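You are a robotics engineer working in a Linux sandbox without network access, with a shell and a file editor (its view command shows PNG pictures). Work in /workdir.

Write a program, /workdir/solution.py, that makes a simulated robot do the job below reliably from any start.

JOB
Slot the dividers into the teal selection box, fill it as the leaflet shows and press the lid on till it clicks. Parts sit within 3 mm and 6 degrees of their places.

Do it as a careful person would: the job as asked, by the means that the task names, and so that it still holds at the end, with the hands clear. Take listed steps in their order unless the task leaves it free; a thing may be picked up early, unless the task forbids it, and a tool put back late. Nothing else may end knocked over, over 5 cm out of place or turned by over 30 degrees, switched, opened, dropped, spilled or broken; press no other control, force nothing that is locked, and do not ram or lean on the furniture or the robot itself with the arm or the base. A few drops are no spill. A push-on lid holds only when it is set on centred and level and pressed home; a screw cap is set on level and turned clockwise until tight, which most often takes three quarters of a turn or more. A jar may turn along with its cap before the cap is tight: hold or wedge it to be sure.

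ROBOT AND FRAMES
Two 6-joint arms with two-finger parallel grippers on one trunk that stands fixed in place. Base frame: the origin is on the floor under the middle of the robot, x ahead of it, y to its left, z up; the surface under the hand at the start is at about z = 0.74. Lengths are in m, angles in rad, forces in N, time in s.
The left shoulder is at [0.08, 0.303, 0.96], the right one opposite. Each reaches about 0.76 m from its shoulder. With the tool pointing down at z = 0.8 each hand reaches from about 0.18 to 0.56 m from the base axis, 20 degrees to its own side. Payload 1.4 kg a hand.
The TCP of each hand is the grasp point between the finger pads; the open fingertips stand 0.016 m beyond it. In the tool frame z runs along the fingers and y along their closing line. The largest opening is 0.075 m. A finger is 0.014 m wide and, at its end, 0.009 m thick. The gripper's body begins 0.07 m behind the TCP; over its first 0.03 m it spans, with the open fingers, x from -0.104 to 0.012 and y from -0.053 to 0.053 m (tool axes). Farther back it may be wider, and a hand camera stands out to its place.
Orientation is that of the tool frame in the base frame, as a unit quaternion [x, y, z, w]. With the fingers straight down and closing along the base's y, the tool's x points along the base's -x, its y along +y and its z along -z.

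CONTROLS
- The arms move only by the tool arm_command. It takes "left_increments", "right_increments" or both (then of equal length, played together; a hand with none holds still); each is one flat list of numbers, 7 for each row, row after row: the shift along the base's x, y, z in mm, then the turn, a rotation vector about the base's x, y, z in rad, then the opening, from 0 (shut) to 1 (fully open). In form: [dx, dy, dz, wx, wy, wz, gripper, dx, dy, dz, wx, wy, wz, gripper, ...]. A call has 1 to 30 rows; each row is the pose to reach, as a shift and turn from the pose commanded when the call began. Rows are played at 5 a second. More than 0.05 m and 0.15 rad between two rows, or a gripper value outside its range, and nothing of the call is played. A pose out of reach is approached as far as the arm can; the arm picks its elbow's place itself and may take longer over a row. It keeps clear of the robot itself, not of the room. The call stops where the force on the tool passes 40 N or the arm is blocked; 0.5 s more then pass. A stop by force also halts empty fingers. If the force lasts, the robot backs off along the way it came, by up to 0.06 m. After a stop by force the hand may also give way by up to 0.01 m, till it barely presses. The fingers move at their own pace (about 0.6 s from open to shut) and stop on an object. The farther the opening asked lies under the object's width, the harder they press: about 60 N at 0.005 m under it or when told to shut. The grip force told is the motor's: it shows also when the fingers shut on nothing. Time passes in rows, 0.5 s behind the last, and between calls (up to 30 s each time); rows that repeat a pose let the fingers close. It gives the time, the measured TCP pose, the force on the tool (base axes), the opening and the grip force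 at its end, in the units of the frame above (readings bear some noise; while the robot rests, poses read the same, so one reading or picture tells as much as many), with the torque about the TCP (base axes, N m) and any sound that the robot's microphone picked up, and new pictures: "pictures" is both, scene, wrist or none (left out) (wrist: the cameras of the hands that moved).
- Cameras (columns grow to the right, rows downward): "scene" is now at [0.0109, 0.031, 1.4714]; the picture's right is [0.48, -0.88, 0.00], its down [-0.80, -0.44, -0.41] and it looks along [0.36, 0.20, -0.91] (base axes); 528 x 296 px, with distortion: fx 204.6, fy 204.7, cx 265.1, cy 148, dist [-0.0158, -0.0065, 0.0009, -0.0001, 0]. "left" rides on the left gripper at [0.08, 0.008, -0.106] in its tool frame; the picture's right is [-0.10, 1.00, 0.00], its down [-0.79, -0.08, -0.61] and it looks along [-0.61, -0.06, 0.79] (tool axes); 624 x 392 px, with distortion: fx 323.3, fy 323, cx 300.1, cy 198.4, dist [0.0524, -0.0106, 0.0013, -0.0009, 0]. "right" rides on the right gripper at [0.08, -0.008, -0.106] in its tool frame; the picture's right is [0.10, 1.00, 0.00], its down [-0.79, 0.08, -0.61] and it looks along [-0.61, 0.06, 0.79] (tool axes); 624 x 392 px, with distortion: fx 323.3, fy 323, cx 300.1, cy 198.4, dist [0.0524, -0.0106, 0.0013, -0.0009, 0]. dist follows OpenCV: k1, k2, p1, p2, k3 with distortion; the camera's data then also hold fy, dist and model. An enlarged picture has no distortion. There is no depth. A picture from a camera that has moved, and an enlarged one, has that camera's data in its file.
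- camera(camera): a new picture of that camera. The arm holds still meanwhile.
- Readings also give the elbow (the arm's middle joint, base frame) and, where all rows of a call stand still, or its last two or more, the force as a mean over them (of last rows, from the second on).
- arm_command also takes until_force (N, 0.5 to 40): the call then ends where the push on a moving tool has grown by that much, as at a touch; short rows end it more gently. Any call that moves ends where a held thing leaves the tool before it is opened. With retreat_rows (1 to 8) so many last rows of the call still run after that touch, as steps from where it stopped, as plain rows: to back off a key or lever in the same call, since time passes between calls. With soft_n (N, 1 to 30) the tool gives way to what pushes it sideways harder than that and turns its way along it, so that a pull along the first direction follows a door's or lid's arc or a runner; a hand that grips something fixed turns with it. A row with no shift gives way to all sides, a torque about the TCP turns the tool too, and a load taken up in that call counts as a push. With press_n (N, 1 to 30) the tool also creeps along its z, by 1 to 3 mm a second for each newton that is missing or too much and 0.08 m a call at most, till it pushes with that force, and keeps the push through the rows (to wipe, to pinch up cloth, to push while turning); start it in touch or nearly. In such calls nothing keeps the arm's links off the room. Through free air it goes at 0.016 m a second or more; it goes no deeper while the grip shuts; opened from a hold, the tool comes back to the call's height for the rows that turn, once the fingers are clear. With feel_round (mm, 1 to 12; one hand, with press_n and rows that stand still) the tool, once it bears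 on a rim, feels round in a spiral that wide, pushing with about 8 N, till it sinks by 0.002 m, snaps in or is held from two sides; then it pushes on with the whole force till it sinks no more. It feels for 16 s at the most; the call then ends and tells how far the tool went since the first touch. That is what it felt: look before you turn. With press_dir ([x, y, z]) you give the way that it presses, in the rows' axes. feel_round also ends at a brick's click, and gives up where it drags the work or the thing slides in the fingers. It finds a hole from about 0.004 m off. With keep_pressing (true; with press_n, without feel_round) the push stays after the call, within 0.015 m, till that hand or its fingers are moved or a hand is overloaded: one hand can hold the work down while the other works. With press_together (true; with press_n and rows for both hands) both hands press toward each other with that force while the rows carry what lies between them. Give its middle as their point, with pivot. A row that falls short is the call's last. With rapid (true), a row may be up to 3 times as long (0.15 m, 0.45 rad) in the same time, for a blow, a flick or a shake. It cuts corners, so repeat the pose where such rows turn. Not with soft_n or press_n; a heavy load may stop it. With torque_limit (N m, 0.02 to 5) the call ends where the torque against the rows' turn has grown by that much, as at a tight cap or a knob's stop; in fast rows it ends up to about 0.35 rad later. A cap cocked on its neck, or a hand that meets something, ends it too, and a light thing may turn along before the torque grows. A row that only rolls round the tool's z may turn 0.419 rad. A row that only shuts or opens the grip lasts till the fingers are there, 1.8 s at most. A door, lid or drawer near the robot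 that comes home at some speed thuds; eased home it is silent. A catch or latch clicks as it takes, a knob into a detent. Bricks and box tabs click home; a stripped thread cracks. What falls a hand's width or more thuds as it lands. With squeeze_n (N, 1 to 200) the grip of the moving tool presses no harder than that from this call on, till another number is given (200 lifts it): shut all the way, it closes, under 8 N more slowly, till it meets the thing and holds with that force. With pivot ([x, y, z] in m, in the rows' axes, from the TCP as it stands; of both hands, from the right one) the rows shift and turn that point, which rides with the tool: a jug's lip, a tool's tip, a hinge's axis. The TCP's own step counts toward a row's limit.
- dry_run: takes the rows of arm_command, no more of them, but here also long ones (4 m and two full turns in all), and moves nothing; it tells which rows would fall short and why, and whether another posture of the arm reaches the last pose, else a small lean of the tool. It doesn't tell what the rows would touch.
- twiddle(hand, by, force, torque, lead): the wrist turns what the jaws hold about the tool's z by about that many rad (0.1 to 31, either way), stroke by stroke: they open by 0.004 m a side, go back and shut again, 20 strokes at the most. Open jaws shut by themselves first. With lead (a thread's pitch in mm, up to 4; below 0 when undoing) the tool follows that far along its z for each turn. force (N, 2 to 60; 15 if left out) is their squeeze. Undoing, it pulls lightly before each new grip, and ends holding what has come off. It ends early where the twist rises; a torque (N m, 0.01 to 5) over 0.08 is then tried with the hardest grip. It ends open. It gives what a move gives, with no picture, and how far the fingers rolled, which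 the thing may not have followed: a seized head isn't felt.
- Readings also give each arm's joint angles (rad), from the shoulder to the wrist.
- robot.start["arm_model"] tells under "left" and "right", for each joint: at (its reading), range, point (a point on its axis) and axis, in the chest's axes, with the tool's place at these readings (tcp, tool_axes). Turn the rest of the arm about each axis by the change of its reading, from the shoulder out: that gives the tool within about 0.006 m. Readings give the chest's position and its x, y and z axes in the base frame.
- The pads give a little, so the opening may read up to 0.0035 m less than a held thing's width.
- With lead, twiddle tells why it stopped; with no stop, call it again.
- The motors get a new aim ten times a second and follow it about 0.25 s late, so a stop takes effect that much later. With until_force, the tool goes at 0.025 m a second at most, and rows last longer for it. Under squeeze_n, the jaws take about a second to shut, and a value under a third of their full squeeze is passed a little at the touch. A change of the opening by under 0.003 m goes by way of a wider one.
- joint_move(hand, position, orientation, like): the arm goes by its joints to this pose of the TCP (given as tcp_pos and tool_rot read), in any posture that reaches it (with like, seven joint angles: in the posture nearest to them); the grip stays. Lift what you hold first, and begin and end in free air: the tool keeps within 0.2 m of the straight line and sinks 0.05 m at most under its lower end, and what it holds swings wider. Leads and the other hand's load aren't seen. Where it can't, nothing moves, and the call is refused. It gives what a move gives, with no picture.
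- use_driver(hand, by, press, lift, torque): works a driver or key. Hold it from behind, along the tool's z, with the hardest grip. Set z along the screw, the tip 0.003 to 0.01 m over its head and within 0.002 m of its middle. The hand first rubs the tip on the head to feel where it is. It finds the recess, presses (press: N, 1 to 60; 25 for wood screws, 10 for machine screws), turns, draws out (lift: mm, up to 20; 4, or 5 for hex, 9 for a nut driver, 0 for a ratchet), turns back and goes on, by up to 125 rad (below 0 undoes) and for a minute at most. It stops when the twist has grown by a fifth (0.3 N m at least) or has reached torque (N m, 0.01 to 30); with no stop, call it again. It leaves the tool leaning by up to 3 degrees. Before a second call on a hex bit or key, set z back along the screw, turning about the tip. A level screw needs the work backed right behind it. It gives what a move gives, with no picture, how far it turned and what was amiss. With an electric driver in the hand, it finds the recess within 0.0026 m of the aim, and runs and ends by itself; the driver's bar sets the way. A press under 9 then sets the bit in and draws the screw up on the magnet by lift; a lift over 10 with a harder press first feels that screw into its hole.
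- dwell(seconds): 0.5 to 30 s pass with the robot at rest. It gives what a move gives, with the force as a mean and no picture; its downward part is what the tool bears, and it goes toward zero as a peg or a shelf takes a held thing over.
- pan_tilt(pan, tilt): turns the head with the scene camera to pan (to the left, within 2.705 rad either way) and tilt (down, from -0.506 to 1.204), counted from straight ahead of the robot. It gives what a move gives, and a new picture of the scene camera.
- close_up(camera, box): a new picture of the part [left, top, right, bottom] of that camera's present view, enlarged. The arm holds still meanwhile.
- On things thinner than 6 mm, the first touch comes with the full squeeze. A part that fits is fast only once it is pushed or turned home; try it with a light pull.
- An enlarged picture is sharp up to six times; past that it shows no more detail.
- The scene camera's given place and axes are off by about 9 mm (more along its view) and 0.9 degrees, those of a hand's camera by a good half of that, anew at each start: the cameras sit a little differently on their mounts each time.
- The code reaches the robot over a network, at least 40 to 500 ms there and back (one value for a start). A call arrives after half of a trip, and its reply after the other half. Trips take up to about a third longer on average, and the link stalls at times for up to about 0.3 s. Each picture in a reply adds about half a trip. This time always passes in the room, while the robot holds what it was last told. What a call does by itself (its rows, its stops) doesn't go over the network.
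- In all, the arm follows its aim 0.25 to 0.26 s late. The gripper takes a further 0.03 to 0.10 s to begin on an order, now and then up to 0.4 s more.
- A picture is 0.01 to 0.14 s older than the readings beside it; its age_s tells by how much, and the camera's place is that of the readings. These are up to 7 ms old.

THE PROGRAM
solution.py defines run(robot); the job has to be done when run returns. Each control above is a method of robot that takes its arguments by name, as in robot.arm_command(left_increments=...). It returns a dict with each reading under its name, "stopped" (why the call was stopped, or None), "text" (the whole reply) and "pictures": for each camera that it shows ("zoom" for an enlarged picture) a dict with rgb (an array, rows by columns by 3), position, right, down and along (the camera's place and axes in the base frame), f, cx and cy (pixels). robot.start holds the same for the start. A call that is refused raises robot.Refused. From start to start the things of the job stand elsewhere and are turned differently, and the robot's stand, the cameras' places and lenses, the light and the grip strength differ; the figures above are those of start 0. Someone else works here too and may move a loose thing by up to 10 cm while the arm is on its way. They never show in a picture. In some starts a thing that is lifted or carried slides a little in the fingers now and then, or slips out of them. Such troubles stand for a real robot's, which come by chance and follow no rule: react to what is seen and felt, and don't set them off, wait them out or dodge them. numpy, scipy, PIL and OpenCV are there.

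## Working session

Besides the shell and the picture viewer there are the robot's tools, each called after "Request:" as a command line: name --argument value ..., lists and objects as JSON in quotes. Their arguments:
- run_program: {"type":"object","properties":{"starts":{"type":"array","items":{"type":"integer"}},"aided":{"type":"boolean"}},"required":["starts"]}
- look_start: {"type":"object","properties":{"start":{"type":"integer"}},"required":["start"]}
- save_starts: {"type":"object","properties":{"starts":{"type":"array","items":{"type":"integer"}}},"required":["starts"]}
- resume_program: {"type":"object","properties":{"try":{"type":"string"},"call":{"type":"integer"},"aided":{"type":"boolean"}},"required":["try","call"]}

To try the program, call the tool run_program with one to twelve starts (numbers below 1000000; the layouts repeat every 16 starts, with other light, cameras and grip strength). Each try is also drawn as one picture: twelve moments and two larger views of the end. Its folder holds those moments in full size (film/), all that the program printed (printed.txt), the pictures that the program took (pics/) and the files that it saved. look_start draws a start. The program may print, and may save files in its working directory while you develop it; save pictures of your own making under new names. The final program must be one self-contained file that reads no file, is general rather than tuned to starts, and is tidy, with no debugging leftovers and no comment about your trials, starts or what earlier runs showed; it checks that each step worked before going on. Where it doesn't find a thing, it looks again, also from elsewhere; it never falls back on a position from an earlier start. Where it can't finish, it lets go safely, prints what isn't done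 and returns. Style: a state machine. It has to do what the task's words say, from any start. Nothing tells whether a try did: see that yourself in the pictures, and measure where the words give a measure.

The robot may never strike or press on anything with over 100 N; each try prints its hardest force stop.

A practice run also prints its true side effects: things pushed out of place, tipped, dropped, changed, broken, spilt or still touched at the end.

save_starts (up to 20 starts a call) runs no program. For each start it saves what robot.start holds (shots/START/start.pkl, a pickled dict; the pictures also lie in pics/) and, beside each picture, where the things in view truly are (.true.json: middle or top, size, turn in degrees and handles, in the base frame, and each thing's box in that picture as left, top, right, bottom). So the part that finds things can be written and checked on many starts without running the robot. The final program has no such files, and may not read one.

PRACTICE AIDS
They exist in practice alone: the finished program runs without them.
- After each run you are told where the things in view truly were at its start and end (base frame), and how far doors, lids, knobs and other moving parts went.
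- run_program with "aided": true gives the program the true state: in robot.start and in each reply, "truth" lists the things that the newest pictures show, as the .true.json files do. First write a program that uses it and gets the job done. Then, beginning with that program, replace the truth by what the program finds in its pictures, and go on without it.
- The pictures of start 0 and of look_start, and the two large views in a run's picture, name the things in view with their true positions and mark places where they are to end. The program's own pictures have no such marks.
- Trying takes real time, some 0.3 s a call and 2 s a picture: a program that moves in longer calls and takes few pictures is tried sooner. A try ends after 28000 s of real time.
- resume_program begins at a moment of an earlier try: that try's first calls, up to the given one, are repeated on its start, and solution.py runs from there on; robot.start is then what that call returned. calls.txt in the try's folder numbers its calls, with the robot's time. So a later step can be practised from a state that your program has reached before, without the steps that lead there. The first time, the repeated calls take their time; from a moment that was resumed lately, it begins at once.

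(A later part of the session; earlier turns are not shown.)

```bash
cd /workdir; cat s/c3_tumbled.py s/c_parts.py; cat /tmp/t.py
```

```text
# ---------------------------------------------------------------- finding a brownie that has fallen

FACES = np.r_[SIDES, [Z, -Z]]
HALVES, CORE = np.array([BROWNIE, BROWNIE, BROWNIE_HEIGHT]) / 2, -Z * BROWNIE_HEIGHT / 2
ANY_WAY_UP = [turn(Z * heading) @ turn(Y * tilt) @ turn(Z * (spin - heading))
              for tilt in np.linspace(0, np.pi, 11)
              for heading in np.linspace(0, 2 * np.pi, max(1, round(20 * np.sin(tilt))), endpoint=False)
              for spin in np.arange(5) * np.pi / 10]


def tumbled_edges(eye, kind):
    """A brownie from any side: its outline and corners, its layers and its dots."""
    facing = [unit(eye - CORE - normal * HALVES) @ normal for normal in FACES]
    edges, steps = [], np.linspace(-0.8, 0.8, 11)[:, None]
    for (a, seen_a), (b, seen_b) in combinations(zip(FACES, facing), 2):
        along = np.cross(a, b)
        if along.any() and max(seen_a, seen_b) > 0 and not 0 < min(seen_a, seen_b) < 0.2:
            axis = CORE + (a + b) * (HALVES - 1.1 * MM)
            outward = unit(np.cross(axis - eye, along))
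            outward *= np.sign(outward @ (a + b))
            bulge = unit(a + b) if min(seen_a, seen_b) > 0 else outward
            edges.append(Edge(axis + bulge * 1.1 * MM + steps * along * HALVES, along, outward, least=1.5))
    for normal, seen in zip(SIDES, facing):
        along = np.cross(Z, normal)
        edges += [Edge((normal + steps * along) * HALVES - Z * depth, along, -Z)
                  for depth in kind.layers if seen > 0.3 and 2 * MM < depth < 25 * MM]
    return edges + dot_edges(kind) * int(facing[4] > 0.3)


class Tumbled(Kind):
    """The kind of a brownie that may lie any way up."""

    hover, play = 40 * MM, spread([3 * MM] * 3, [0.04] * 3)

    def __init__(self, upright):
        self.__dict__.update(upright.__dict__, upright=upright, edges=tumbled_edges, wide=51 * MM)
        grid = np.stack(np.meshgrid(*[steps_to(half, 1.25 * MM) for half in HALVES]), -1).reshape(-1, 3)
        faces = [grid[grid @ normal > HALVES @ np.abs(normal) - MM / 2] + CORE for normal in FACES]
        self.skin, self.normals = np.concatenate(faces), np.repeat(FACES, [len(face) for face in faces], 0)
        dotted = np.linalg.norm(self.skin[:, None, :2] - self.dots, axis=2).min(1) < self.dot_radius
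        self.food_at = np.where(dotted & (self.normals[:, 2] > 0), 0, np.searchsorted(self.layers, -self.skin[:, 2]) + 1)

    def hand_on(self, pitch, depth=0.0):
        """The tool's pose, in the brownie's frame, with the fingertips `depth` beyond its core."""
        return frame(CORE) @ hand_down(0, 0, pitch) @ frame([2 * MM, 0, depth - FINGER_TIP])

    def painted(self, view, T):
        """The pixels of the visible skin at the pose T in the camera's frame, their foods and their areas."""
        points = apply(T, self.skin)
        areas = -np.sum(self.normals @ T[:3, :3].T * unit(points), 1) / np.sum(points ** 2, 1)
        return view.project(points[areas > 0]), self.food_at[areas > 0], areas[areas > 0]

    def colours(self, red, yellow, light):
        """How well some tints suit each of this brownie's foods."""
        brown = ramp(red, 0.07, 0.13) * ramp(yellow, -0.03, 0.04) * ramp(yellow - red, 0.1, 0.02)
        foods = {"cake": ramp(yellow, 0.15, 0.23) * ramp(red, 0.33, 0.26) * ramp(red, 0.02, 0.06),
                 "chocolate": brown * ramp(light, 4.75, 4.45),
                 "caramel": np.maximum(brown * ramp(light, 4.45, 4.75), ramp(red, 0.26, 0.33) * ramp(yellow, 0.2, 0.3)),
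                 "pink": ramp(red, 0.1, 0.22) * ramp(yellow - 0.15 * red, 0.04, -0.06),
                 "white": ramp(np.hypot(red, yellow - 0.03), 0.11, 0.06) * ramp(light - np.median(light), -0.5, 0.4) * 0.7,
                 "nut": ramp(yellow - 3 * red, 0.12, 0.3) * ramp(yellow, 0.1, 0.25) * 3}
        return np.stack([foods[food] for food in self.foods], -1).astype(np.float32)


TUMBLED = {kind: Tumbled(kind) for kind in BROWNIES}


def food_votes(view, kind, known):
    """Each pixel's vote for or against each food of a kind; the pixels of known parts speak for none."""
    votes = kind.colours(*np.moveaxis(view.tints, 2, 0)) - 0.35
    taken = np.zeros_like(view.hidden)
    for part in known:
        cv2.fillConvexPoly(taken, view.outline(apply(inverse(view.pose) @ part.pose, part.kind.corners)), 1)
    votes[taken > 0] = np.minimum(votes[taken > 0], 0)
    return votes * (view.hidden == 0)[..., None]


def tumbled_guesses(view, votes, kind, point, depths):
    """The poses in the camera's frame, near the line of sight to a point, that get the most votes."""
    middle, cell, half, reach = apply(inverse(view.pose), point), 2.5 * MM, 18, 10
    origin, step = view.project(middle), cell * view.focal[0] / middle[2]
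    small = cv2.warpAffine(cv2.GaussianBlur(votes, (0, 0), step / 2), np.c_[np.eye(2) * step, origin - step * (half + reach)],
                           (2 * (half + reach) + 1,) * 2, flags=cv2.INTER_LINEAR | cv2.WARP_INVERSE_MAP)
    bins = [np.arange(-half - 0.5, half + 1)] * 2 + [np.arange(len(kind.foods) + 1)]

    def matched(T):
        uv, foods, areas = kind.painted(view, T)
        template = np.histogramdd(np.c_[(uv - origin)[:, ::-1] / step, foods], bins, weights=areas)[0]
        _, score, _, at = cv2.minMaxLoc(cv2.matchTemplate(small, np.float32(template), cv2.TM_CCORR))
        return score, frame(R=turn(np.cross(unit(middle), unit(middle + np.r_[np.array(at) - reach, 0] * cell)))) @ T

    guesses = [max((matched(frame(middle + unit(middle) * depth, R) @ frame(-CORE)) for depth in depths), key=itemgetter(0))
               for R in ANY_WAY_UP]
    return [T for _, T in sorted(guesses, key=itemgetter(0), reverse=True)[:24]]


def find_tumbled(views, kind, point, known, depths=(0.0,)):
    """The brownie near a point that some views agree on best, and the merit of that fit; or (None, 0)."""
    votes = {view: food_votes(view, kind, known) for view in views}
    best = (None, 0.0)
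    for first in views:
        for guess in tumbled_guesses(first, votes[first], kind, point, depths):
            pose, doubt, merits = first.pose @ guess, spread([8 * MM] * 3, [0.15] * 3), []
            for view in sorted(views, key=lambda view: view is not first):
                reach = view.focal[0] * MM / np.linalg.norm(view.pose[:3, 3] - point)
                fit = Fit(view, kind.model(), inverse(view.pose) @ pose, doubt, None, (5 * reach, 3 * reach, 2.5, 2))
                uv, foods, areas = kind.painted(view, fit.T)
                colour = map_coordinates(votes[view], [uv[:, 1], uv[:, 0], foods], order=0) @ areas / areas.sum()
                pose, doubt = view.pose @ fit.T, kind.play
                merits.append(max(colour, 0) * fit.share * np.sqrt(fit.count) * (fit.surprise < 6))
            if np.mean(merits) > best[1]:
                best = (Part(kind, pose), np.mean(merits))
    if best[0]: dbg("tumbled", kind.name[:7], len(views), apply(best[0].pose, CORE) * 1000, "tilt %.0f merit %.1f" % (np.degrees(np.arccos(best[0].pose[2, 2])), best[1])); best_fit(views[-1], kind.model(), inverse(views[-1].pose) @ best[0].pose, kind.play, reaches=(3, 2))  #DBG
    return best


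def spot_tumbled(plan, kind, known):
    """Brownies of a kind that lie anywhere and any way up, the likeliest first."""
    suits = np.minimum(kind.colours(plan.red, plan.yellow, plan.light).max(2), 1)
    for part in known:
        suits[np.abs(apply(inverse(part.pose), plan.points)[..., :2]).max(2) < BROWNIE / 2 + 6 * MM] = 0
    score = plan.mean(suits, 20 * MM) - 0.7 * plan.mean(suits, 55 * MM, 40 * MM)
    found = [find_tumbled([plan.best_view(point)], kind, point, known) for point in plan.peaks(score, 0.2, 30 * MM, 8)]
    return [part for part, merit in sorted(found, key=itemgetter(1), reverse=True) if merit > 1.5]
# ---------------------------------------------------------------- the parts and the fingers

TABLE = 0.74
SIDES = np.array([X, Y, -X, -Y])

# The box's frame lies in the middle of its rim, at the rim's top.
BOX_TOP = TABLE + 45 * MM
BOX_HALF, RIM_RADIUS, BOX_DEPTH = 81 * MM, 1.5 * MM, 35.5 * MM
SLOT, CELL = 26 * MM, 52.3 * MM
DIVIDER = np.array([155, 3, 22]) * MM
BROWNIE, BROWNIE_HEIGHT = 40 * MM, 30 * MM
LID_HALF = 84.3 * MM
RACK_TOP, RACKED_TOP, TRAYED_TOP = TABLE + 12 * MM, TABLE + 30 * MM, TABLE + 33.5 * MM

# A finger's edges in the tool's frame (mm); y counts outward from its pad.
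FINGER_FRONT = 6.0
FINGER_OUTER = np.array([[-36, -24, -14, -6, -2, 2, 8, 14], [17.2, 12.27, 8.0, 5.81, 5.32, 4.58, 3.53, 2.48]])
FINGER_BACK = np.array([[-40, -30, -20, -10, 0, 8, 15], [-65.9, -51.4, -38.1, -29.5, -19.9, -12.9, -7.0],
                        [1.68, 2.39, 0.94, 0.43, -0.31, -0.42, -0.31]])
FINGER_TIP = 16 * MM
FULL_OPENING = 75 * MM


def square(half, steps):
    """Points on the sides of a level square, at some steps from the middle of each."""
    return np.concatenate([normal * half + steps[:, None] * np.cross(Z, normal) for normal in SIDES])


def finger_edges(opening):
    edges = []
    for side in (-1, 1):
        z = np.linspace(13, -35, 25)
        outer = np.c_[np.full(25, FINGER_FRONT), side * np.interp(z, *FINGER_OUTER), z]
        z = np.linspace(13, -39, 18)
        back = np.c_[np.interp(z, *FINGER_BACK[:2]), side * np.interp(z, *FINGER_BACK[::2]), z]
        pad = side * Y * opening / 2
        for points, outward in ((outer, side * Y), (back, -side * Y)):
            edges.append(Edge(points * MM + pad, unit(np.gradient(points, axis=0)), outward, least=6))
        tip = np.array([FINGER_FRONT * MM, side * MM, FINGER_TIP]) + pad
        edges.append(Edge(np.tile(tip, (4, 1)), Y, Z, least=6))
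    return edges


def box_edges(eye, tone=TEAL):
    """The rim's outline against what is not of its tone, and the light line round the floor."""
    edges = []
    for normal in SIDES:
        along = np.cross(Z, normal)
        s = np.linspace(-72, 72, 37)[:, None] * MM
        axis = normal * (BOX_HALF - RIM_RADIUS) - Z * RIM_RADIUS
        outward = unit(np.cross(axis - eye, along))
        outward *= np.sign(outward @ normal)
        beyond = eye @ normal - (BOX_HALF - RIM_RADIUS)
        if beyond < -4 * MM:
            edges.append(Edge(axis + outward * RIM_RADIUS + s * along, along, outward, tone))
        elif beyond > 4 * MM:
            edges.append(Edge(axis - outward * RIM_RADIUS + s * along, along, -outward, Y))
        if beyond < -20 * MM:
            floor = normal * 77.1 * MM - Z * 34.5 * MM + s[np.abs(np.abs(s[:, 0]) - SLOT) > 9 * MM] * along
            at_rim = floor + (eye - floor) * (-floor[:, 2:] / (eye[2] - floor[:, 2:]))
            edges.append(Edge(floor[np.abs(at_rim[:, :2]).max(1) < 76 * MM], along, normal, X, 0.8, line=True))
    return edges


def aim_at_box(view, T):
    """Turn the box's expected pose T in the camera's frame till it covers the teal patch."""
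    corners = np.array([[x, y, z] for x in (-1, 1) for y in (-1, 1) for z in (-0.4, 0)]) * BOX_HALF
    outline = np.concatenate([np.linspace(a, b, 9) for a in corners for b in corners])
    step, pad = 4, 18
    small = view.size // step
    shape = np.zeros(small[::-1] + 2 * pad, np.float32)
    hull = cv2.convexHull(np.round(view.project(apply(T, outline)) / step + pad).astype(np.int32))
    cv2.fillConvexPoly(shape, hull, 1)
    teal = np.where(view.rgb @ TEAL > 0.12 * view.rgb[..., 1] + 3, 1.0, -1.0) * (view.hidden == 0)
    teal = cv2.resize(teal.astype(np.float32), tuple(small.tolist()), interpolation=cv2.INTER_AREA)
    best = cv2.minMaxLoc(cv2.matchTemplate(shape, teal, cv2.TM_CCORR))[3]
    du, dv = (pad - np.array(best)) * step / view.focal
    return frame(R=turn([-dv, du, 0])) @ T


def box_guesses(view, T, span):
    """Poses near T that cover the teal patch, from nearer to farther by a part `span` of the distance."""
    return [aim_at_box(view, frame(k * T[:3, 3]) @ T) for k in steps_to(span, span / 3)]


def teal_share(view, T):
    """The part of the box's rim, at the pose T in the camera's frame, that the picture shows as teal."""
    rim = square(BOX_HALF - RIM_RADIUS, steps_to(72 * MM, 4 * MM))
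    return np.sum(view.tints_at(apply(view.pose @ T, rim))[:, 0] < -0.1) / len(rim)


import sys; sys.path.insert(0,'/workdir/w')
from fal2 import *
import time
for run in ('057_start203',):
    j=load(sorted(glob.glob(f'/workdir/runs/{run}/state*.pkl'))[4])
    spots=[p.pose[:3,3]-Z*0.03 for p in j.loose if p.kind is RASPBERRY]; j.loose=[p for p in j.loose if p.kind is not RASPBERRY]
    for p,R in (([.4,.08,.755],turn(X*np.pi)),([.5,.05,.76],turn(Z*.5)@turn(X*np.pi/2)),(j.box[:3,3]+[0.052,0.052,-0.0155],turn(X*np.pi/2)),(j.box[:3,3]+[0,0,0.002],turn(Z*.5)@turn(X*.5))):
        t=time.time(); m=plan_righting(j.arms,Part(TUMBLED[RASPBERRY],frame(p,R)@frame(-CORE)),spots,blocks_of(j.box,j.known())); print(m.arm.side,DBG['plan'],'%.1f s'%(time.time()-t))
    print([np.round(T[:3,3],2) for T in plan_looks(j.arms,np.array([.5,.05,.76]))[1]])
```

```bash
cd /workdir; cat s/a_geo.py s/d_arm.py
```

```text
"""Slot the dividers into the teal selection box, fill it as the leaflet shows and press the lid on.

The head's camera finds the box and the loose parts. The arms' readings are too coarse for the
fits, so each hand's camera keeps track of where the hand truly is by the edges of the box and
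the parts. The class Job holds the state machine; each part goes through the states

    choose > scout > take_aim > grasp > carry > align > (lower or press) > let_go > inspect

and a state whose check fails leads to one that mends it, or at last to give_up.
Poses are 4 x 4 matrices; a twist is a shift followed by a rotation vector.
"""

from collections import Counter, namedtuple
from contextlib import suppress
from functools import cached_property, partial
from itertools import combinations, islice, product
from operator import itemgetter

import cv2
import numpy as np
from scipy.ndimage import gaussian_filter1d, map_coordinates, maximum_filter
from scipy.spatial.transform import Rotation

X, Y, Z = np.eye(3)
MM = 0.001


# ---------------------------------------------------------------- geometry

def turn(w):
    return cv2.Rodrigues(np.asarray(w, float))[0]


def turn_vector(R):
    return Rotation.from_matrix(R).as_rotvec()


def frame(p=(0, 0, 0), R=None):
    T = np.eye(4)
    T[:3, 3] = p
    if R is not None:
        T[:3, :3] = R
    return T


def level(p, yaw=0.0):
    return frame(p, turn(Z * yaw))


def inverse(T):
    return frame(-T[:3, :3].T @ T[:3, 3], T[:3, :3].T)


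def apply(T, points):
    return np.asarray(points, float) @ T[:3, :3].T + T[:3, 3]


def from_twist(v):
    return frame(v[:3], turn(v[3:]))


def to_twist(T):
    return np.r_[T[:3, 3], turn_vector(T[:3, :3])]


def raised(T, height):
    return frame(Z * height) @ T


def yaw_of(T):
    return np.arctan2(T[1, 0], T[0, 0])


def wrap(angle, period=2 * np.pi):
    return (angle + period / 2) % period - period / 2


def unit(v):
    return v / np.maximum(np.linalg.norm(v, axis=-1, keepdims=True), 1e-12)


def skew(v):
    return np.cross(np.eye(3), v)


def spread(*sigmas):
    return np.diag(np.square(np.hstack(sigmas)))


def hand_down(p, yaw=0.0, pitch=0.0):
    """Tool pose with the fingers down; pitch leans them away from the hand's camera."""
    return frame(p, turn(Z * yaw) @ turn(-Y * pitch) @ np.diag([-1.0, 1.0, -1.0]))


# ---------------------------------------------------------------- the arms

JOINTS = [0, 1, 3, 4, 5, 6]
FRICTION = np.array([8.5, 26, 23, 24, 20, 15]) * 1e-3
BACKLASH = np.array([3, 1, 0, 2, 3, 1.6]) * 1e-3
WANDER = 2.5e-3
PLATE_EDGE, PLATE_TOP = 0.171, 0.856


class Halted(Exception):
    """The robot stopped a move before its end."""


def hand_parts(opening):
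    """Points that outline the fingers, the gripper's body, the wrist and the camera, in the tool's frame."""
    def block(xs, ys, zs):
        return np.array([[x, y, z] for x in xs for y in ys for z in zs]) * MM

    half = opening / 2 / MM
    fingers = [np.concatenate([block((7, -8 - 0.9 * (16 - z)), (side * half, side * (half + 3 + 0.38 * (16 - z))), [z])
                               for z in range(16, -71, -8)]) for side in (-1, 1)]
    body = min(half + 35, 53)
    return fingers + [block((12, -104), (-body, body), (-75, -105)),
                      block((-6, -82), (-36, 36), (-105, -230)),
                      block((66, 108), (-26, 26), (-94, -138)),
                      np.r_[block([88], (-16, 16), [-120]), block([0], (-16, 16), [-200])]]


BULK = np.clip(np.concatenate(hand_parts(60 * MM)), [-1, -58 * MM, -1], [1, 58 * MM, 1])
HAND_SKIN = np.concatenate([*hand_parts(51 * MM), *(np.linspace(a, b, 7) for part in hand_parts(51 * MM)
                                                    for a, b in combinations(part[:12], 2))])


def clearance(T):
    """How far a hand at a pose keeps from the plate that carries the arms."""
    points = apply(T, BULK)
    return np.min(points[points[:, 2] < PLATE_TOP, 0], initial=1.0) - PLATE_EDGE


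class Chain:
    """An arm's kinematics as the motors read them."""

    def __init__(self, start, side):
        model, chest = start["arm_model"][side], np.array(start["chest position"])
        self.home = np.array(model["at"])[JOINTS]
        self.points = np.array(model["point"])[JOINTS] + chest
        self.axes = unit(np.array(model["axis"], float)[JOINTS])
        self.limits = np.array(model["range"])[JOINTS]
        self.tool = frame(model["tcp"] + chest, Rotation.from_matrix(np.array(model["tool_axes"]).T).as_matrix())

    def forward(self, q):
        """The tool's pose and its Jacobian."""
        R, p, axes, points = np.eye(3), np.zeros(3), [], []
        for axis, point, angle in zip(self.axes, self.points, q - self.home):
            axes.append(R @ axis)
            points.append(R @ point + p)
            R = R @ turn(axis * angle)
            p = points[-1] - R @ point
        T = frame(p, R) @ self.tool
        return T, np.vstack([np.cross(axes, T[:3, 3] - points).T, np.transpose(axes)])

    def seed(self, T):
        heading = np.arctan2(*(T[1::-1, 3] - self.points[0, 1::-1]))
        return np.array([heading, 1.0, 1.2, 0.9, np.pi / 2, wrap(heading - np.arctan2(-T[0, 1], T[1, 1]))])

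    def solve(self, T, q=None):
        q = self.seed(T) if q is None else q.copy()
        for _ in range(25):
            F, J = self.forward(q)
            miss = np.r_[T[:3, 3] - F[:3, 3], turn_vector(T[:3, :3] @ F[:3, :3].T)]
            if np.abs(miss).max() < 1e-5:
                break
            step = np.linalg.solve(J.T @ J + 1e-5 * np.eye(6), J.T @ miss)
            q += step * min(1, 0.4 / np.abs(step).max())
        return np.r_[q[:5], wrap(q[5])]


class Arm:
    """One arm. A Kalman filter, fed by the hand's camera, tells where the tool truly is for a
    reading. Moves lead each joint by its friction and droop, which are learnt on the way."""

    def __init__(self, robot, side):
        self.robot, self.side = robot, side
        self.chain = Chain(robot.start, side)
        self.leads = np.array([-FRICTION, FRICTION])
        self.read(robot.start)
        self.aim = None
        self.opening = FULL_OPENING
        self.sense = np.zeros(6)
        tool = frame(robot.start[side + "_tcp_pos"], Rotation.from_quat(robot.start[side + "_tool_rot"]).as_matrix())
        self.mount = inverse(tool) @ View(robot.start["pictures"][side]).pose
        # Errors: joint zeros, their passing part, backlash, droop, the arm's foot and the tool.
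        self.errors = np.r_[np.zeros(12), -BACKLASH, np.zeros(18)]
        self.doubt = spread([0.03] * 6, [WANDER] * 6, [0.0015] * 6, [0.03] * 6,
                            [0.015] * 3, [0.025] * 3, [0.002] * 3, [0.01] * 3)
        self.last_look = self.q

    def read(self, reply):
        self.q = np.array(reply[self.side + "_joint angles"])[JOINTS]
        self.width = reply[self.side + "_grip_width"]
        self.pinch = reply[self.side + "_finger_force"]
        self.torque = np.array(reply[self.side + "_ft_torque"])
        self.heard = reply.get("text", "")
        self.force = np.array(reply[self.side + "_contact_force"])  #DBG

    # -- where the tool truly is

    def model(self, q, sense):
        """The tool's true pose at a reading, and its derivative by the errors."""
        lever = self.chain.forward(q)[1][2]
        terms = np.hstack([np.eye(6), np.eye(6), np.diag(sense), np.diag(lever)])
        T, J = self.chain.forward(q + terms @ self.errors[:24])
        foot = self.chain.points[0]
        T = frame(foot) @ from_twist(self.errors[24:30]) @ frame(-foot) @ T @ from_twist(self.errors[30:])
        by_foot = np.eye(6)
        by_foot[:3, 3:] = -skew(T[:3, 3] - foot)
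        return T, np.hstack([J @ terms, by_foot, np.kron(np.eye(2), T[:3, :3])])

    @property
    def pose(self):
        return self.model(self.q, self.sense)[0]

    def joints_for(self, T, sense=np.zeros(6), q=None, rounds=3):
        q = self.chain.solve(T) if q is None else q
        for _ in range(rounds):
            q = self.chain.solve(T @ inverse(self.model(q, sense)[0]) @ self.chain.forward(q)[0], q)
        return q

    def strain(self, T):
        """A cost for a pose, which grows as the elbow stretches and is infinite out of reach."""
        q = self.joints_for(T, rounds=1)
        slack = np.min([q - self.chain.limits[:, 0], self.chain.limits[:, 1] - q])
        miss = np.abs(to_twist(inverse(T) @ self.model(q, np.zeros(6))[0])).max()
        if miss > 0.015 or slack < 0.06 or q[2] < 0.7 or clearance(self.chain.forward(q)[0]) < 0:
            return np.inf
        return 1.2 * max(0.0, 1.15 - q[2]) + 3 * max(0.0, 0.9 - q[2])

    def reaches(self, T):
        return self.strain(T) < np.inf

    # -- seeing

    def look(self):
        view = View(self.robot.camera(camera=self.side)["pictures"][self.side])
        view.reading = (self.q, self.sense.copy())
        view.pose = self.pose @ self.mount
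        self.hide_hand(view, self.width)
        return view

    def hide_hand(self, view, width):
        view.hidden[:] = 0
        eye = inverse(self.mount)
        edges = finger_edges(width)
        for finger in (edges[:3], edges[3:]):
            points = np.concatenate([edge.points for edge in finger])
            inner = np.c_[np.full(2, FINGER_FRONT * MM), np.full(2, points[-1, 1]), [FINGER_TIP, -0.05]]
            base = [FINGER_FRONT * MM, points[-1, 1] + np.sign(points[-1, 1]) * 34 * MM, -0.07]
            for part in (points[points[:, 2] > -0.008], np.r_[points[points[:, 2] < 0.0], [base]]):
                view.hide(apply(eye, np.r_[part, inner]), 4)
        view.hidden[int(0.8 * view.size[1]):] = 1

    def hide_in(self, view):
        """Mark this hand in another camera's view."""
        for points in hand_parts(self.width):
            view.hide(apply(inverse(view.pose) @ self.pose, points), 2)

    def find_mount(self, views):
        """Place the camera on the hand by the open fingers' outline in the mean of some pictures."""
        mean = View({**views[0].picture, "rgb": np.mean([view.rgb for view in views], 0)})
        mean.hidden[int(0.79 * mean.size[1]):] = 1
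        edges = finger_edges(FULL_OPENING)
        points = np.concatenate([e.points for e in edges])
        side = np.concatenate([e.outward[:, 1] for e in edges])
        slope = cv2.Sobel(cv2.GaussianBlur(mean.rgb.mean(2), (0, 0), 2), cv2.CV_32F, 1, 0)
        shifts = np.stack(np.meshgrid(*[steps_to(24 * MM, 1.5 * MM)] * 3), -1).reshape(-1, 3)
        eye = inverse(self.mount)
        uv = mean.project(apply(eye, points + shifts[:, None]))
        votes = np.clip(map_coordinates(slope, [uv[..., 1], uv[..., 0]], order=0, mode="nearest") * side, -20, 60)
        guesses = [eye @ frame(shift) for shift in shifts[np.argsort(-votes.sum(1))[:5]]]
        fit = best_fit(mean, lambda _: edges, eye, spread([6 * MM] * 3, [0.008] * 3), guesses, (6, 4, 2.5, 2))
        dbg("mount", self.side, fit.shift * 1000, "share %.2f" % fit.share)  #DBG
        if fit.share > 0.7:
            self.mount = inverse(fit.T)
        return fit.share > 0.7

    def measure(self, view, pose, model, free, least, guesses=(None,), reaches=REACHES):
        """Fit a thing that is expected at `pose`, give or take the covariance `free`.
        A good fit also corrects the arm's errors. Returns the thing's pose, or None."""
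        q, sense = view.reading
        fade = np.ones(36)
        fade[6:12] = np.exp(-np.linalg.norm(q - self.last_look) / 0.3)
        self.errors, self.last_look = self.errors * fade, q
        self.doubt = self.doubt * np.outer(fade, fade) + np.diag(1 - fade ** 2) * WANDER ** 2
        tool, H = self.model(q, sense)
        carry = np.eye(6)
        carry[:3, 3:] = -skew(pose[:3, 3] - tool[:3, 3])
        H = np.kron(np.eye(2), pose[:3, :3].T) @ carry @ H
        doubt = H @ self.doubt @ H.T + free + spread([0.15 * MM] * 3, [0.0015] * 3)
        fit = best_fit(view, model, inverse(tool @ self.mount) @ pose, doubt, guesses, reaches)
        self.last_fit = fit  #DBG
        if fit.share < least or fit.surprise > 8:
            return None
        gain = self.doubt @ H.T @ np.linalg.inv(doubt)
        self.errors = self.errors - gain @ fit.shift
        self.doubt = self.doubt - gain @ (doubt - fit.doubt) @ gain.T
        view.pose = self.model(q, sense)[0] @ self.mount
        return pose @ from_twist(free @ np.linalg.solve(doubt, fit.shift))

    # -- moving

    def resync(self):
        """Command the pose that is read, so that the commanded pose is known again."""
        self.aim = self.chain.forward(self.q)[0]
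        with suppress(self.robot.Refused):
            self.read(self.robot.joint_move(hand=self.side, position=self.aim[:3, 3].tolist(),
                                            orientation=Rotation.from_matrix(self.aim[:3, :3]).as_quat().tolist(),
                                            like=np.insert(self.q, 2, 0).tolist()))

    def play(self, aims, opening=None, **options):
        """Play joint aims, one a row."""
        if opening is not None:
            self.opening = opening
        if self.aim is None:
            self.resync()
        rows, last = [], self.aim
        for q in aims:
            T = self.chain.forward(q)[0]
            T[0, 3] -= min(clearance(T), 0.0)
            shift, spin = T[:3, 3] - last[:3, 3], turn_vector(T[:3, :3] @ last[:3, :3].T)
            parts = int(max(np.linalg.norm(shift) / 0.048, np.linalg.norm(spin) / 0.145)) + 1
            for part in np.arange(1, parts + 1) / parts:
                rows.append(frame(last[:3, 3] + shift * part, turn(spin * part) @ last[:3, :3]))
            last = T
        for first in range(0, len(rows), 30):
            batch = rows[first:first + 30]
            numbers = [np.r_[(T[:3, 3] - self.aim[:3, 3]) / MM, turn_vector(T[:3, :3] @ self.aim[:3, :3].T),
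                             np.clip(self.opening / FULL_OPENING, 0, 1)] for T in batch]
            reply = self.robot.arm_command(**{self.side + "_increments": np.ravel(numbers).tolist()},
                                           pictures="none", **options)
            self.read(reply)
            self.aim = batch[-1]
            dbg_reply(self, reply)  #DBG
            if reply["stopped"] or "approached as far" in reply["text"]:
                self.aim = None
                raise Halted(reply["stopped"] or "out of reach")

    def lead(self, sense):
        """By how much the aims must lead the readings for the joints to slide in a sense."""
        return self.leads.mean(0) + sense * np.ptp(self.leads, axis=0) / 2

    def follow(self, path, rate, hold=1, **options):
        """Make the joints follow a path of readings; learn at a rate from where they end."""
        path = np.array(path)
        steps = gaussian_filter1d(np.diff(np.r_[[self.q], path], axis=0), 0.8, axis=0, mode="nearest")
        senses = np.clip(steps * len(path) / 0.002, -1, 1)
        for sense in senses:
            self.sense = np.where(np.abs(sense) > 0.9, np.sign(sense), self.sense)
        aims = list(path + self.lead(senses))
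        self.play(aims + aims[-1:] * hold, **options)
        nominal = np.array([-FRICTION, FRICTION])
        self.leads += rate * (path[-1] - self.q) * (senses[-1] * [[-1], [1]] > 0.9)
        self.leads = nominal + np.clip(self.leads - nominal, -0.9 * FRICTION, 0.9 * FRICTION)
        dbg("follow", self.side, (self.q - path[-1]) * 1000, "leads", np.round(self.leads * 1000).astype(int).tolist(), lvl=3)  #DBG

    def go(self, T, pace=0.03, **options):
        """Move to a true pose, to within a few millimetres. The joints turn evenly, and so does the height change."""
        goal = self.joints_for(T)
        ends = [self.chain.forward(q)[0] for q in (self.q, goal)]
        count = int(max(np.linalg.norm(ends[1][:3, 3] - ends[0][:3, 3]), np.abs(goal - self.q).max() / 3) / pace) + 2
        path = []
        for part in np.arange(1, count + 1) / count:
            part = (part + np.sin(np.pi * part / 2) ** 2) / 2
            q = self.q + (goal - self.q) * part
            between = self.chain.forward(q)[0]
            between[2, 3] = ends[0][2, 3] + (ends[1][2, 3] - ends[0][2, 3]) * part
            path.append(self.chain.solve(between, q))
        self.follow(path, 0.3, **options)

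    def line(self, T, pace=0.003, rate=0.6, **options):
        """Move the tool slowly along a straight line to a true pose."""
        start = self.pose
        gap = to_twist(inverse(start) @ T)
        count = int(max(np.linalg.norm(gap[:3]), 0.1 * np.linalg.norm(gap[3:])) / pace) + 2
        change = self.joints_for(T, self.sense, self.q) - self.q
        sense = np.where(np.abs(change) > 0.004, np.sign(change), self.sense)
        path, q = [], self.q
        for part in np.arange(1, count + 1) / count:
            q = self.joints_for(start @ from_twist(gap * part), sense, q, rounds=2)
            path.append(q)
        self.follow(path, rate, **options)

    def trim(self, T, within=0.5 * MM, most=20 * MM):
        """Take up a small miss in x, y and heading with the wrist, whose joints slip in the finest steps."""
        for attempt in range(6):
            pose, J = self.model(self.q, self.sense)
            miss = np.r_[(T - pose)[:2, 3], turn_vector(T[:3, :3] @ pose[:3, :3].T)[2]]
            dbg("trim", miss * 1000, lvl=3)  #DBG
            if not within * (1 + attempt / 5) < np.linalg.norm(miss * [1, 1, 0.07]) < most:
                break
            step = np.r_[0, 0, 0, np.linalg.solve(J[np.ix_([0, 1, 5], [3, 4, 5])], miss)]
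            sense = np.where(np.abs(step) > 0.0015, np.sign(step), self.sense)
            step = (step - self.errors[12:18] * (sense - self.sense)) * (np.abs(step) > 0.0015)
            self.follow([self.q + np.sign(step) * np.maximum(0.85 * np.abs(step), 0.002)], 0.7, hold=2)

    def grip(self, opening, rows=4, **options):
        """Work the fingers, or press, with the joints at ease."""
        self.play([self.q + self.lead(0)] * rows, opening, **options)

    def shut(self, grip):
        """Close the fingers, and wait till they rest on what is between them."""
        for attempt in range(7):
            before = self.width
            with suppress(Halted):
                self.grip(grip.stop, 3, squeeze_n=grip.squeeze + 0.1 * max(0, attempt - 1))
                dbg("clasp %.1f/%.1f" % (self.width * 1000, self.pinch), lvl=2)  #DBG
                if abs(self.width - before) < 0.4 * MM and self.width < grip.most:
                    return

    def clasp(self, grip):
        """Take hold. A light hold is taken afresh, as a harder squeeze would come in a jerk that crushes cake."""
        self.shut(grip)
        for _ in range(3):
            if not grip.light < self.width < grip.most:
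                break
            self.grip(self.width + 12 * MM, 3)
            self.shut(grip)

    def holds(self, grip):
        return grip.least < self.width < grip.most + 3 * MM and (self.width > grip.stop + 1.5 * MM or self.pinch > 1.5)
```

```bash
cd /workdir; sed -n 91,400p s/c_parts.py; sed -n 1,140p s/c2_find.py; cat w/fal2.py; cat w/rs.sh w/ev.sh
```

```text
def circle(radius, z, angles, centre=(0, 0), **looks):
    out = np.c_[np.cos(angles), np.sin(angles), 0 * angles]
    return Edge(out * radius + [*centre, z], np.cross(Z, out), out, **looks)


def dot_edges(kind):
    angles = np.linspace(0, 2 * np.pi, 8 if len(kind.dots) > 1 else 20, endpoint=False)
    return [circle(kind.dot_radius, 0.2 * MM, angles, dot, tone=-LIGHT) for dot in kind.dots]


def brownie_edges(eye, kind, width=BROWNIE, boxed=False):
    """The top's far edges, the layers of the near sides and the dots; `width` is that along y."""
    edges = []
    for normal in SIDES:
        along = np.cross(Z, normal)
        s = np.linspace(-16, 16, 13)[:, None] * MM * along
        beyond = eye @ normal - BROWNIE / 2
        if beyond > 0.11 * eye[2]:
            layers = kind.layers[:1] if boxed else kind.layers
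            edges += [Edge(normal * BROWNIE / 2 - Z * depth + s, along, -Z) for depth in layers]
        elif beyond < 0.025 * eye[2]:
            axis = normal * (BROWNIE / 2 - 1.1 * MM) - Z * 1.1 * MM
            outward = unit(np.cross(axis - eye, along))
            outward *= np.sign(outward @ normal)
            edges.append(Edge(axis + outward * 1.1 * MM + s, along, outward, least=1.5))
    edges += dot_edges(kind)
    for edge in edges:
        edge.points = edge.points * [1, width / BROWNIE, 1]
    return edges


def divider_edges(eye, _kind, racked=False):
    """In the rack, the top's edges. Over the box, the outline, whether seen from above or side on."""
    s = np.linspace(-72, 72, 37)[:, None] * MM
    whole = s[np.abs(np.abs(s[:, 0]) - SLOT) > 5 * MM]
    half, near = DIVIDER / 2, Y * np.sign(eye[1])
    side_on = abs(eye[1]) > 0.2 * eye[2] and not racked
    inner = np.abs(whole[:, 0]) < (40 * MM if racked else 1)
    edges = []
    for part, tone in ((whole[inner], LIGHT if racked or side_on else -TEAL), (whole[~inner], None)):
        edges += [Edge(part * X - near * half[1], X, -near, tone, 4),
                  Edge(part * X + near * half[1] - Z * (0 if racked else DIVIDER[2]), X, near, tone, 4)]
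    for end in (X, -X):
        facing = eye @ end > half[0]
        if side_on:
            corner = end * half[0] + near * half[1] * (-1 if facing else 1)
            edges.append(Edge(corner - Z * np.linspace(5, 17, 7)[:, None] * MM, Z, end, least=4, span=0))
        else:
            corner = end * (half[0] - MM) - Z * (DIVIDER[2] - MM if facing else MM)
            edges.append(Edge(np.tile(corner, (4, 1)), Y, end, least=3, span=0))
    return edges


def knob_edges(eye, _kind):
    """The outline of the teal knob on the clear lid; all round it there is more red."""
    heading = np.arctan2(eye[1], eye[0])
    return [circle(13.55 * MM, -0.4 * MM, heading + np.pi + np.linspace(-1.6, 1.6, 19), tone=-X),
            circle(13.85 * MM, -21 * MM, heading + np.linspace(-1.1, 1.1, 13), tone=-X)]


# The squeeze, the opening that the fingers may not pass, the least and most opening of a sound hold,
# and the opening beyond which it is a light one.
Grip = namedtuple("Grip", "squeeze stop least most light", defaults=[np.inf])


class Kind:
    """A kind of part, with how it is seen and gripped. A part's frame lies in the middle of its top."""

    # How far over its grip the hand takes aim, and how freely the part may lie by then.
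    hover, play = 25 * MM, spread([3 * MM] * 2, 1.0 * MM, [0.01] * 2, 0.05)

    def __init__(self, name, edges, size, turns, depth, wide, parted, grip, **looks):
        self.name, self.edges, self.size = name, edges, np.array(size)
        self.turns = [level(0, 2 * np.pi * i / turns) for i in range(turns)]
        self.depth, self.wide, self.parted = (length * MM for length in (depth, wide, parted))
        self.grip = grip
        # How high over the box's rim it is carried: a wide part hangs lower if it tilts in the fingers.
        self.headroom = 12 * MM + 0.18 * (size[0] - BROWNIE)
        self.__dict__.update(looks)
        self.corners = np.array([[x, y, z] for x in (-0.5, 0.5) for y in (-0.5, 0.5) for z in (0, -1)]) * self.size

    def model(self, **options):
        return lambda eye: self.edges(eye, self, **options)

    def hand_on(self, pitch, depth=None):
        """The tool's pose, in the part's frame, for a grip that leans by `pitch`."""
        T = hand_down(0, 0, pitch)
        T[:3, 3] = Z * (6 * MM * abs(np.sin(pitch)) - (depth or self.depth)) - T[:3, :3] @ [-2 * MM, 0, FINGER_TIP]
        return T

    def nearest(self, pose, other):
        """The one among a part's like poses that is turned most nearly as another pose."""
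        return max((pose @ T for T in self.turns), key=lambda T: T[:3, 0] @ other[:3, 0])


def divider(name):
    return Kind(name, divider_edges, DIVIDER, 2, depth=9, wide=22, parted=18, grip=Grip(40, 0, 1 * MM, 5 * MM))


def brownie(name, grip, foods, layers, dot_radius, dots=((0, 0),)):
    """`foods` are those of the dots and then of the layers from the top down; `layers` are the depths between them."""
    return Kind(name, brownie_edges, (BROWNIE, BROWNIE, BROWNIE_HEIGHT), 4, depth=9, wide=55, parted=46, grip=grip,
                foods=foods.split(), layers=np.array(layers) * MM, dot_radius=dot_radius * MM, dots=np.array(dots) * MM)


FUDGY = Grip(1.3, 32.5 * MM, 24 * MM, 38.4 * MM, 36.5 * MM)
CAKEY = Grip(1.5, 0, 24 * MM, 39.8 * MM, 39.35 * MM)
NOTCH_UP, NOTCH_DOWN = divider("notch-up divider"), divider("notch-down divider")
RASPBERRY = brownie("raspberry brownie", FUDGY, "pink pink chocolate chocolate", (4.5, 28.9), 5.95)
TOFFEE = brownie("toffee brownie", FUDGY, "chocolate caramel chocolate cake", (6.4, 21), 8.95)
PISTACHIO = brownie("pistachio blondie", CAKEY, "nut white cake cake", (0.9, 28.9), 2.8,
                    [(x, y) for x in (-9, 9) for y in (-9, 9)])
LID = Kind("lid", knob_edges, (2 * LID_HALF, 2 * LID_HALF, 33 * MM), 4, depth=16, wide=45, parted=45,
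           grip=Grip(40, 0, 20 * MM, 31 * MM), play=spread([3 * MM] * 3, [0.04] * 2, 0.001))
DIVIDERS, BROWNIES = (NOTCH_UP, NOTCH_DOWN), (RASPBERRY, TOFFEE, PISTACHIO)


class Part:
    def __init__(self, kind, pose):
        self.kind, self.pose = kind, pose

    def distance(self, pose):
        return np.linalg.norm(self.pose[:2, 3] - pose[:2, 3])


def in_cells(kind, *cells):
    return [Part(kind, level([i * CELL, j * CELL, BROWNIE_HEIGHT - BOX_DEPTH])) for i, j in cells]


# The leaflet's steps, as places in the box's frame.
DIVIDER_TOP = -13 * MM
LEAFLET = [*(Part(NOTCH_UP, level([x, 0, DIVIDER_TOP], np.pi / 2)) for x in (SLOT, -SLOT)),
           *(Part(NOTCH_DOWN, level([0, y, DIVIDER_TOP])) for y in (SLOT, -SLOT)),
           *in_cells(RASPBERRY, (0, 0)),
           *in_cells(TOFFEE, (0, -1), (1, 0), (-1, 0), (0, 1)),
           *in_cells(PISTACHIO, (1, -1), (-1, -1), (1, 1), (-1, 1)),
           Part(LID, level(Z * 24.5 * MM))]


# ---------------------------------------------------------------- finding things
import sys; sys.path.insert(0,'/workdir/w')
from fal import *
from mont import mont
import time
K={k.name:k for k in BROWNIES}
def targets():
    out=[];seen=[]
    OFF={}
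    for k in cases():
        if k['id'][:3] not in OFF:
            C=np.array([t['centre'] for t in k['truth']]); D=[P[:3,3]-C[np.argmin(np.linalg.norm(C-P[:3,3],axis=1))] for n,P in k['loose'] if n in K]
            OFF[k['id'][:3]]=np.median(D,0)*[1,1,0]
        for t in k['truth']:
            t['c']=c=np.array(t['centre'])+OFF[k['id'][:3]]
            if t['tilt']<8 or t['name'] not in K: continue
            for j,v in enumerate(k['V']):
                if not v.shows(v.pixels(c+np.array([[x,y,0] for x in(-.022,.022) for y in(-.022,.022)]))).all(): continue
                if j and np.linalg.norm(v.pose[:3,3]-c)>0.26: continue
                key=(k['id'][:3],tuple(np.round(c*100)),t['tilt']//10,j)
                if key in seen: continue
                seen.append(key); out.append((k,t,j,v))
    return out
def draw(v,c,kind,pose,text,ok):
    im,M=crop(v,c,0.05,150)
    if pose is not None:
        for e in tumbled_edges(apply(inverse(pose),v.pose[:3,3]),kind):
            for p in v.pixels(apply(pose,e.points)): cv2.circle(im,tuple(np.round(M@[*p,1]).astype(int).tolist()),1,(0,255,0) if ok else (0,0,255),-1)
    cv2.putText(im,text,(2,12),0,0.42,(255,0,0),1); return im
def one(i):
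    k,t,j,v=TG[i]; c=t['c']; kind=K[t['name']]; rng=np.random.default_rng(i); t0=time.time()
    if j==0:
        ray=c-v.pose[:3,3]; p=c+ray*(0.77-c[2])/ray[2]+np.r_[rng.normal(0,0.005,2),0]
        F=find_tumbled(v,kind,p,0.02)
    else:
        F=find_tumbled(v,kind,c+rng.normal(0,0.004,3)+Z*rng.normal(0,0.008),0.02,(-0.015,0,0.015))
    f=F[0]; pose=f[3]; err=apply(pose,CORE)-c; tilt=np.degrees(np.arccos(pose[2,2]))
    ok=abs(tilt-t['tilt'])<10 and np.linalg.norm(np.cross(err,unit(c-v.pose[:3,3])))<0.008
    return draw(v,c,kind,pose,'%d %.2f %.2f'%(i,f[1],f[2]),ok),(i,j,t['name'][:4],t['tilt'],round(tilt),np.round(err*1000).tolist(),round(f[1],2),round(f[2],2),ok,round(time.time()-t0,1))
if __name__=='__main__':
    from multiprocessing import Pool
    TG=targets(); print(len(TG))
    R=Pool(2).map(one,range(len(TG)))
    for j in (0,1):
        r=[x for x in R if (x[1][1]>0)==j]
        print('hand' if j else 'head',sum(x[1][8] for x in r),len(r),'t',np.mean([x[1][9] for x in r]), 'err',np.median([np.abs(x[1][5]) for x in r if x[1][8]],0))
        print([x[1][0:5] for x in r if not x[1][8]])
        mont([x[0] for x in r],'/tmp/f%d.png'%j,11)
#!/bin/bash
# rs.sh BATCH: the story of each rescue
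for d in runs/$1_*; do echo "## ${d#runs/}"; grep -E "DROPPED|== R|tumbled .* 2 \[|BACK OFF|HALTED|no plan|Traceback|NOT THERE|PUT BACK|-- examine" $d/dbg.txt | tr -s ' ' | sed 's/ brownie//; s/ blondie//' | cut -c1-130; done
#!/bin/bash
for d in runs/$1_*; do echo ${d#runs/} $(grep -E "BACK OFF|RECOVER|PUT BACK|NOT THERE|REVISIT|nudge \[|no plan|HALTED|NO REACH|scout: gone|box first|Traceback" $d/dbg.txt | awk '{printf "%s@%s ", $2,$1}') "| lidbox" $(awk '/== 13/{p=1} p' $d/dbg.txt | grep " box [lr]" | sed 's/.*share \([0-9.]*\) n \([0-9]*\).*/\1/' ); done
```

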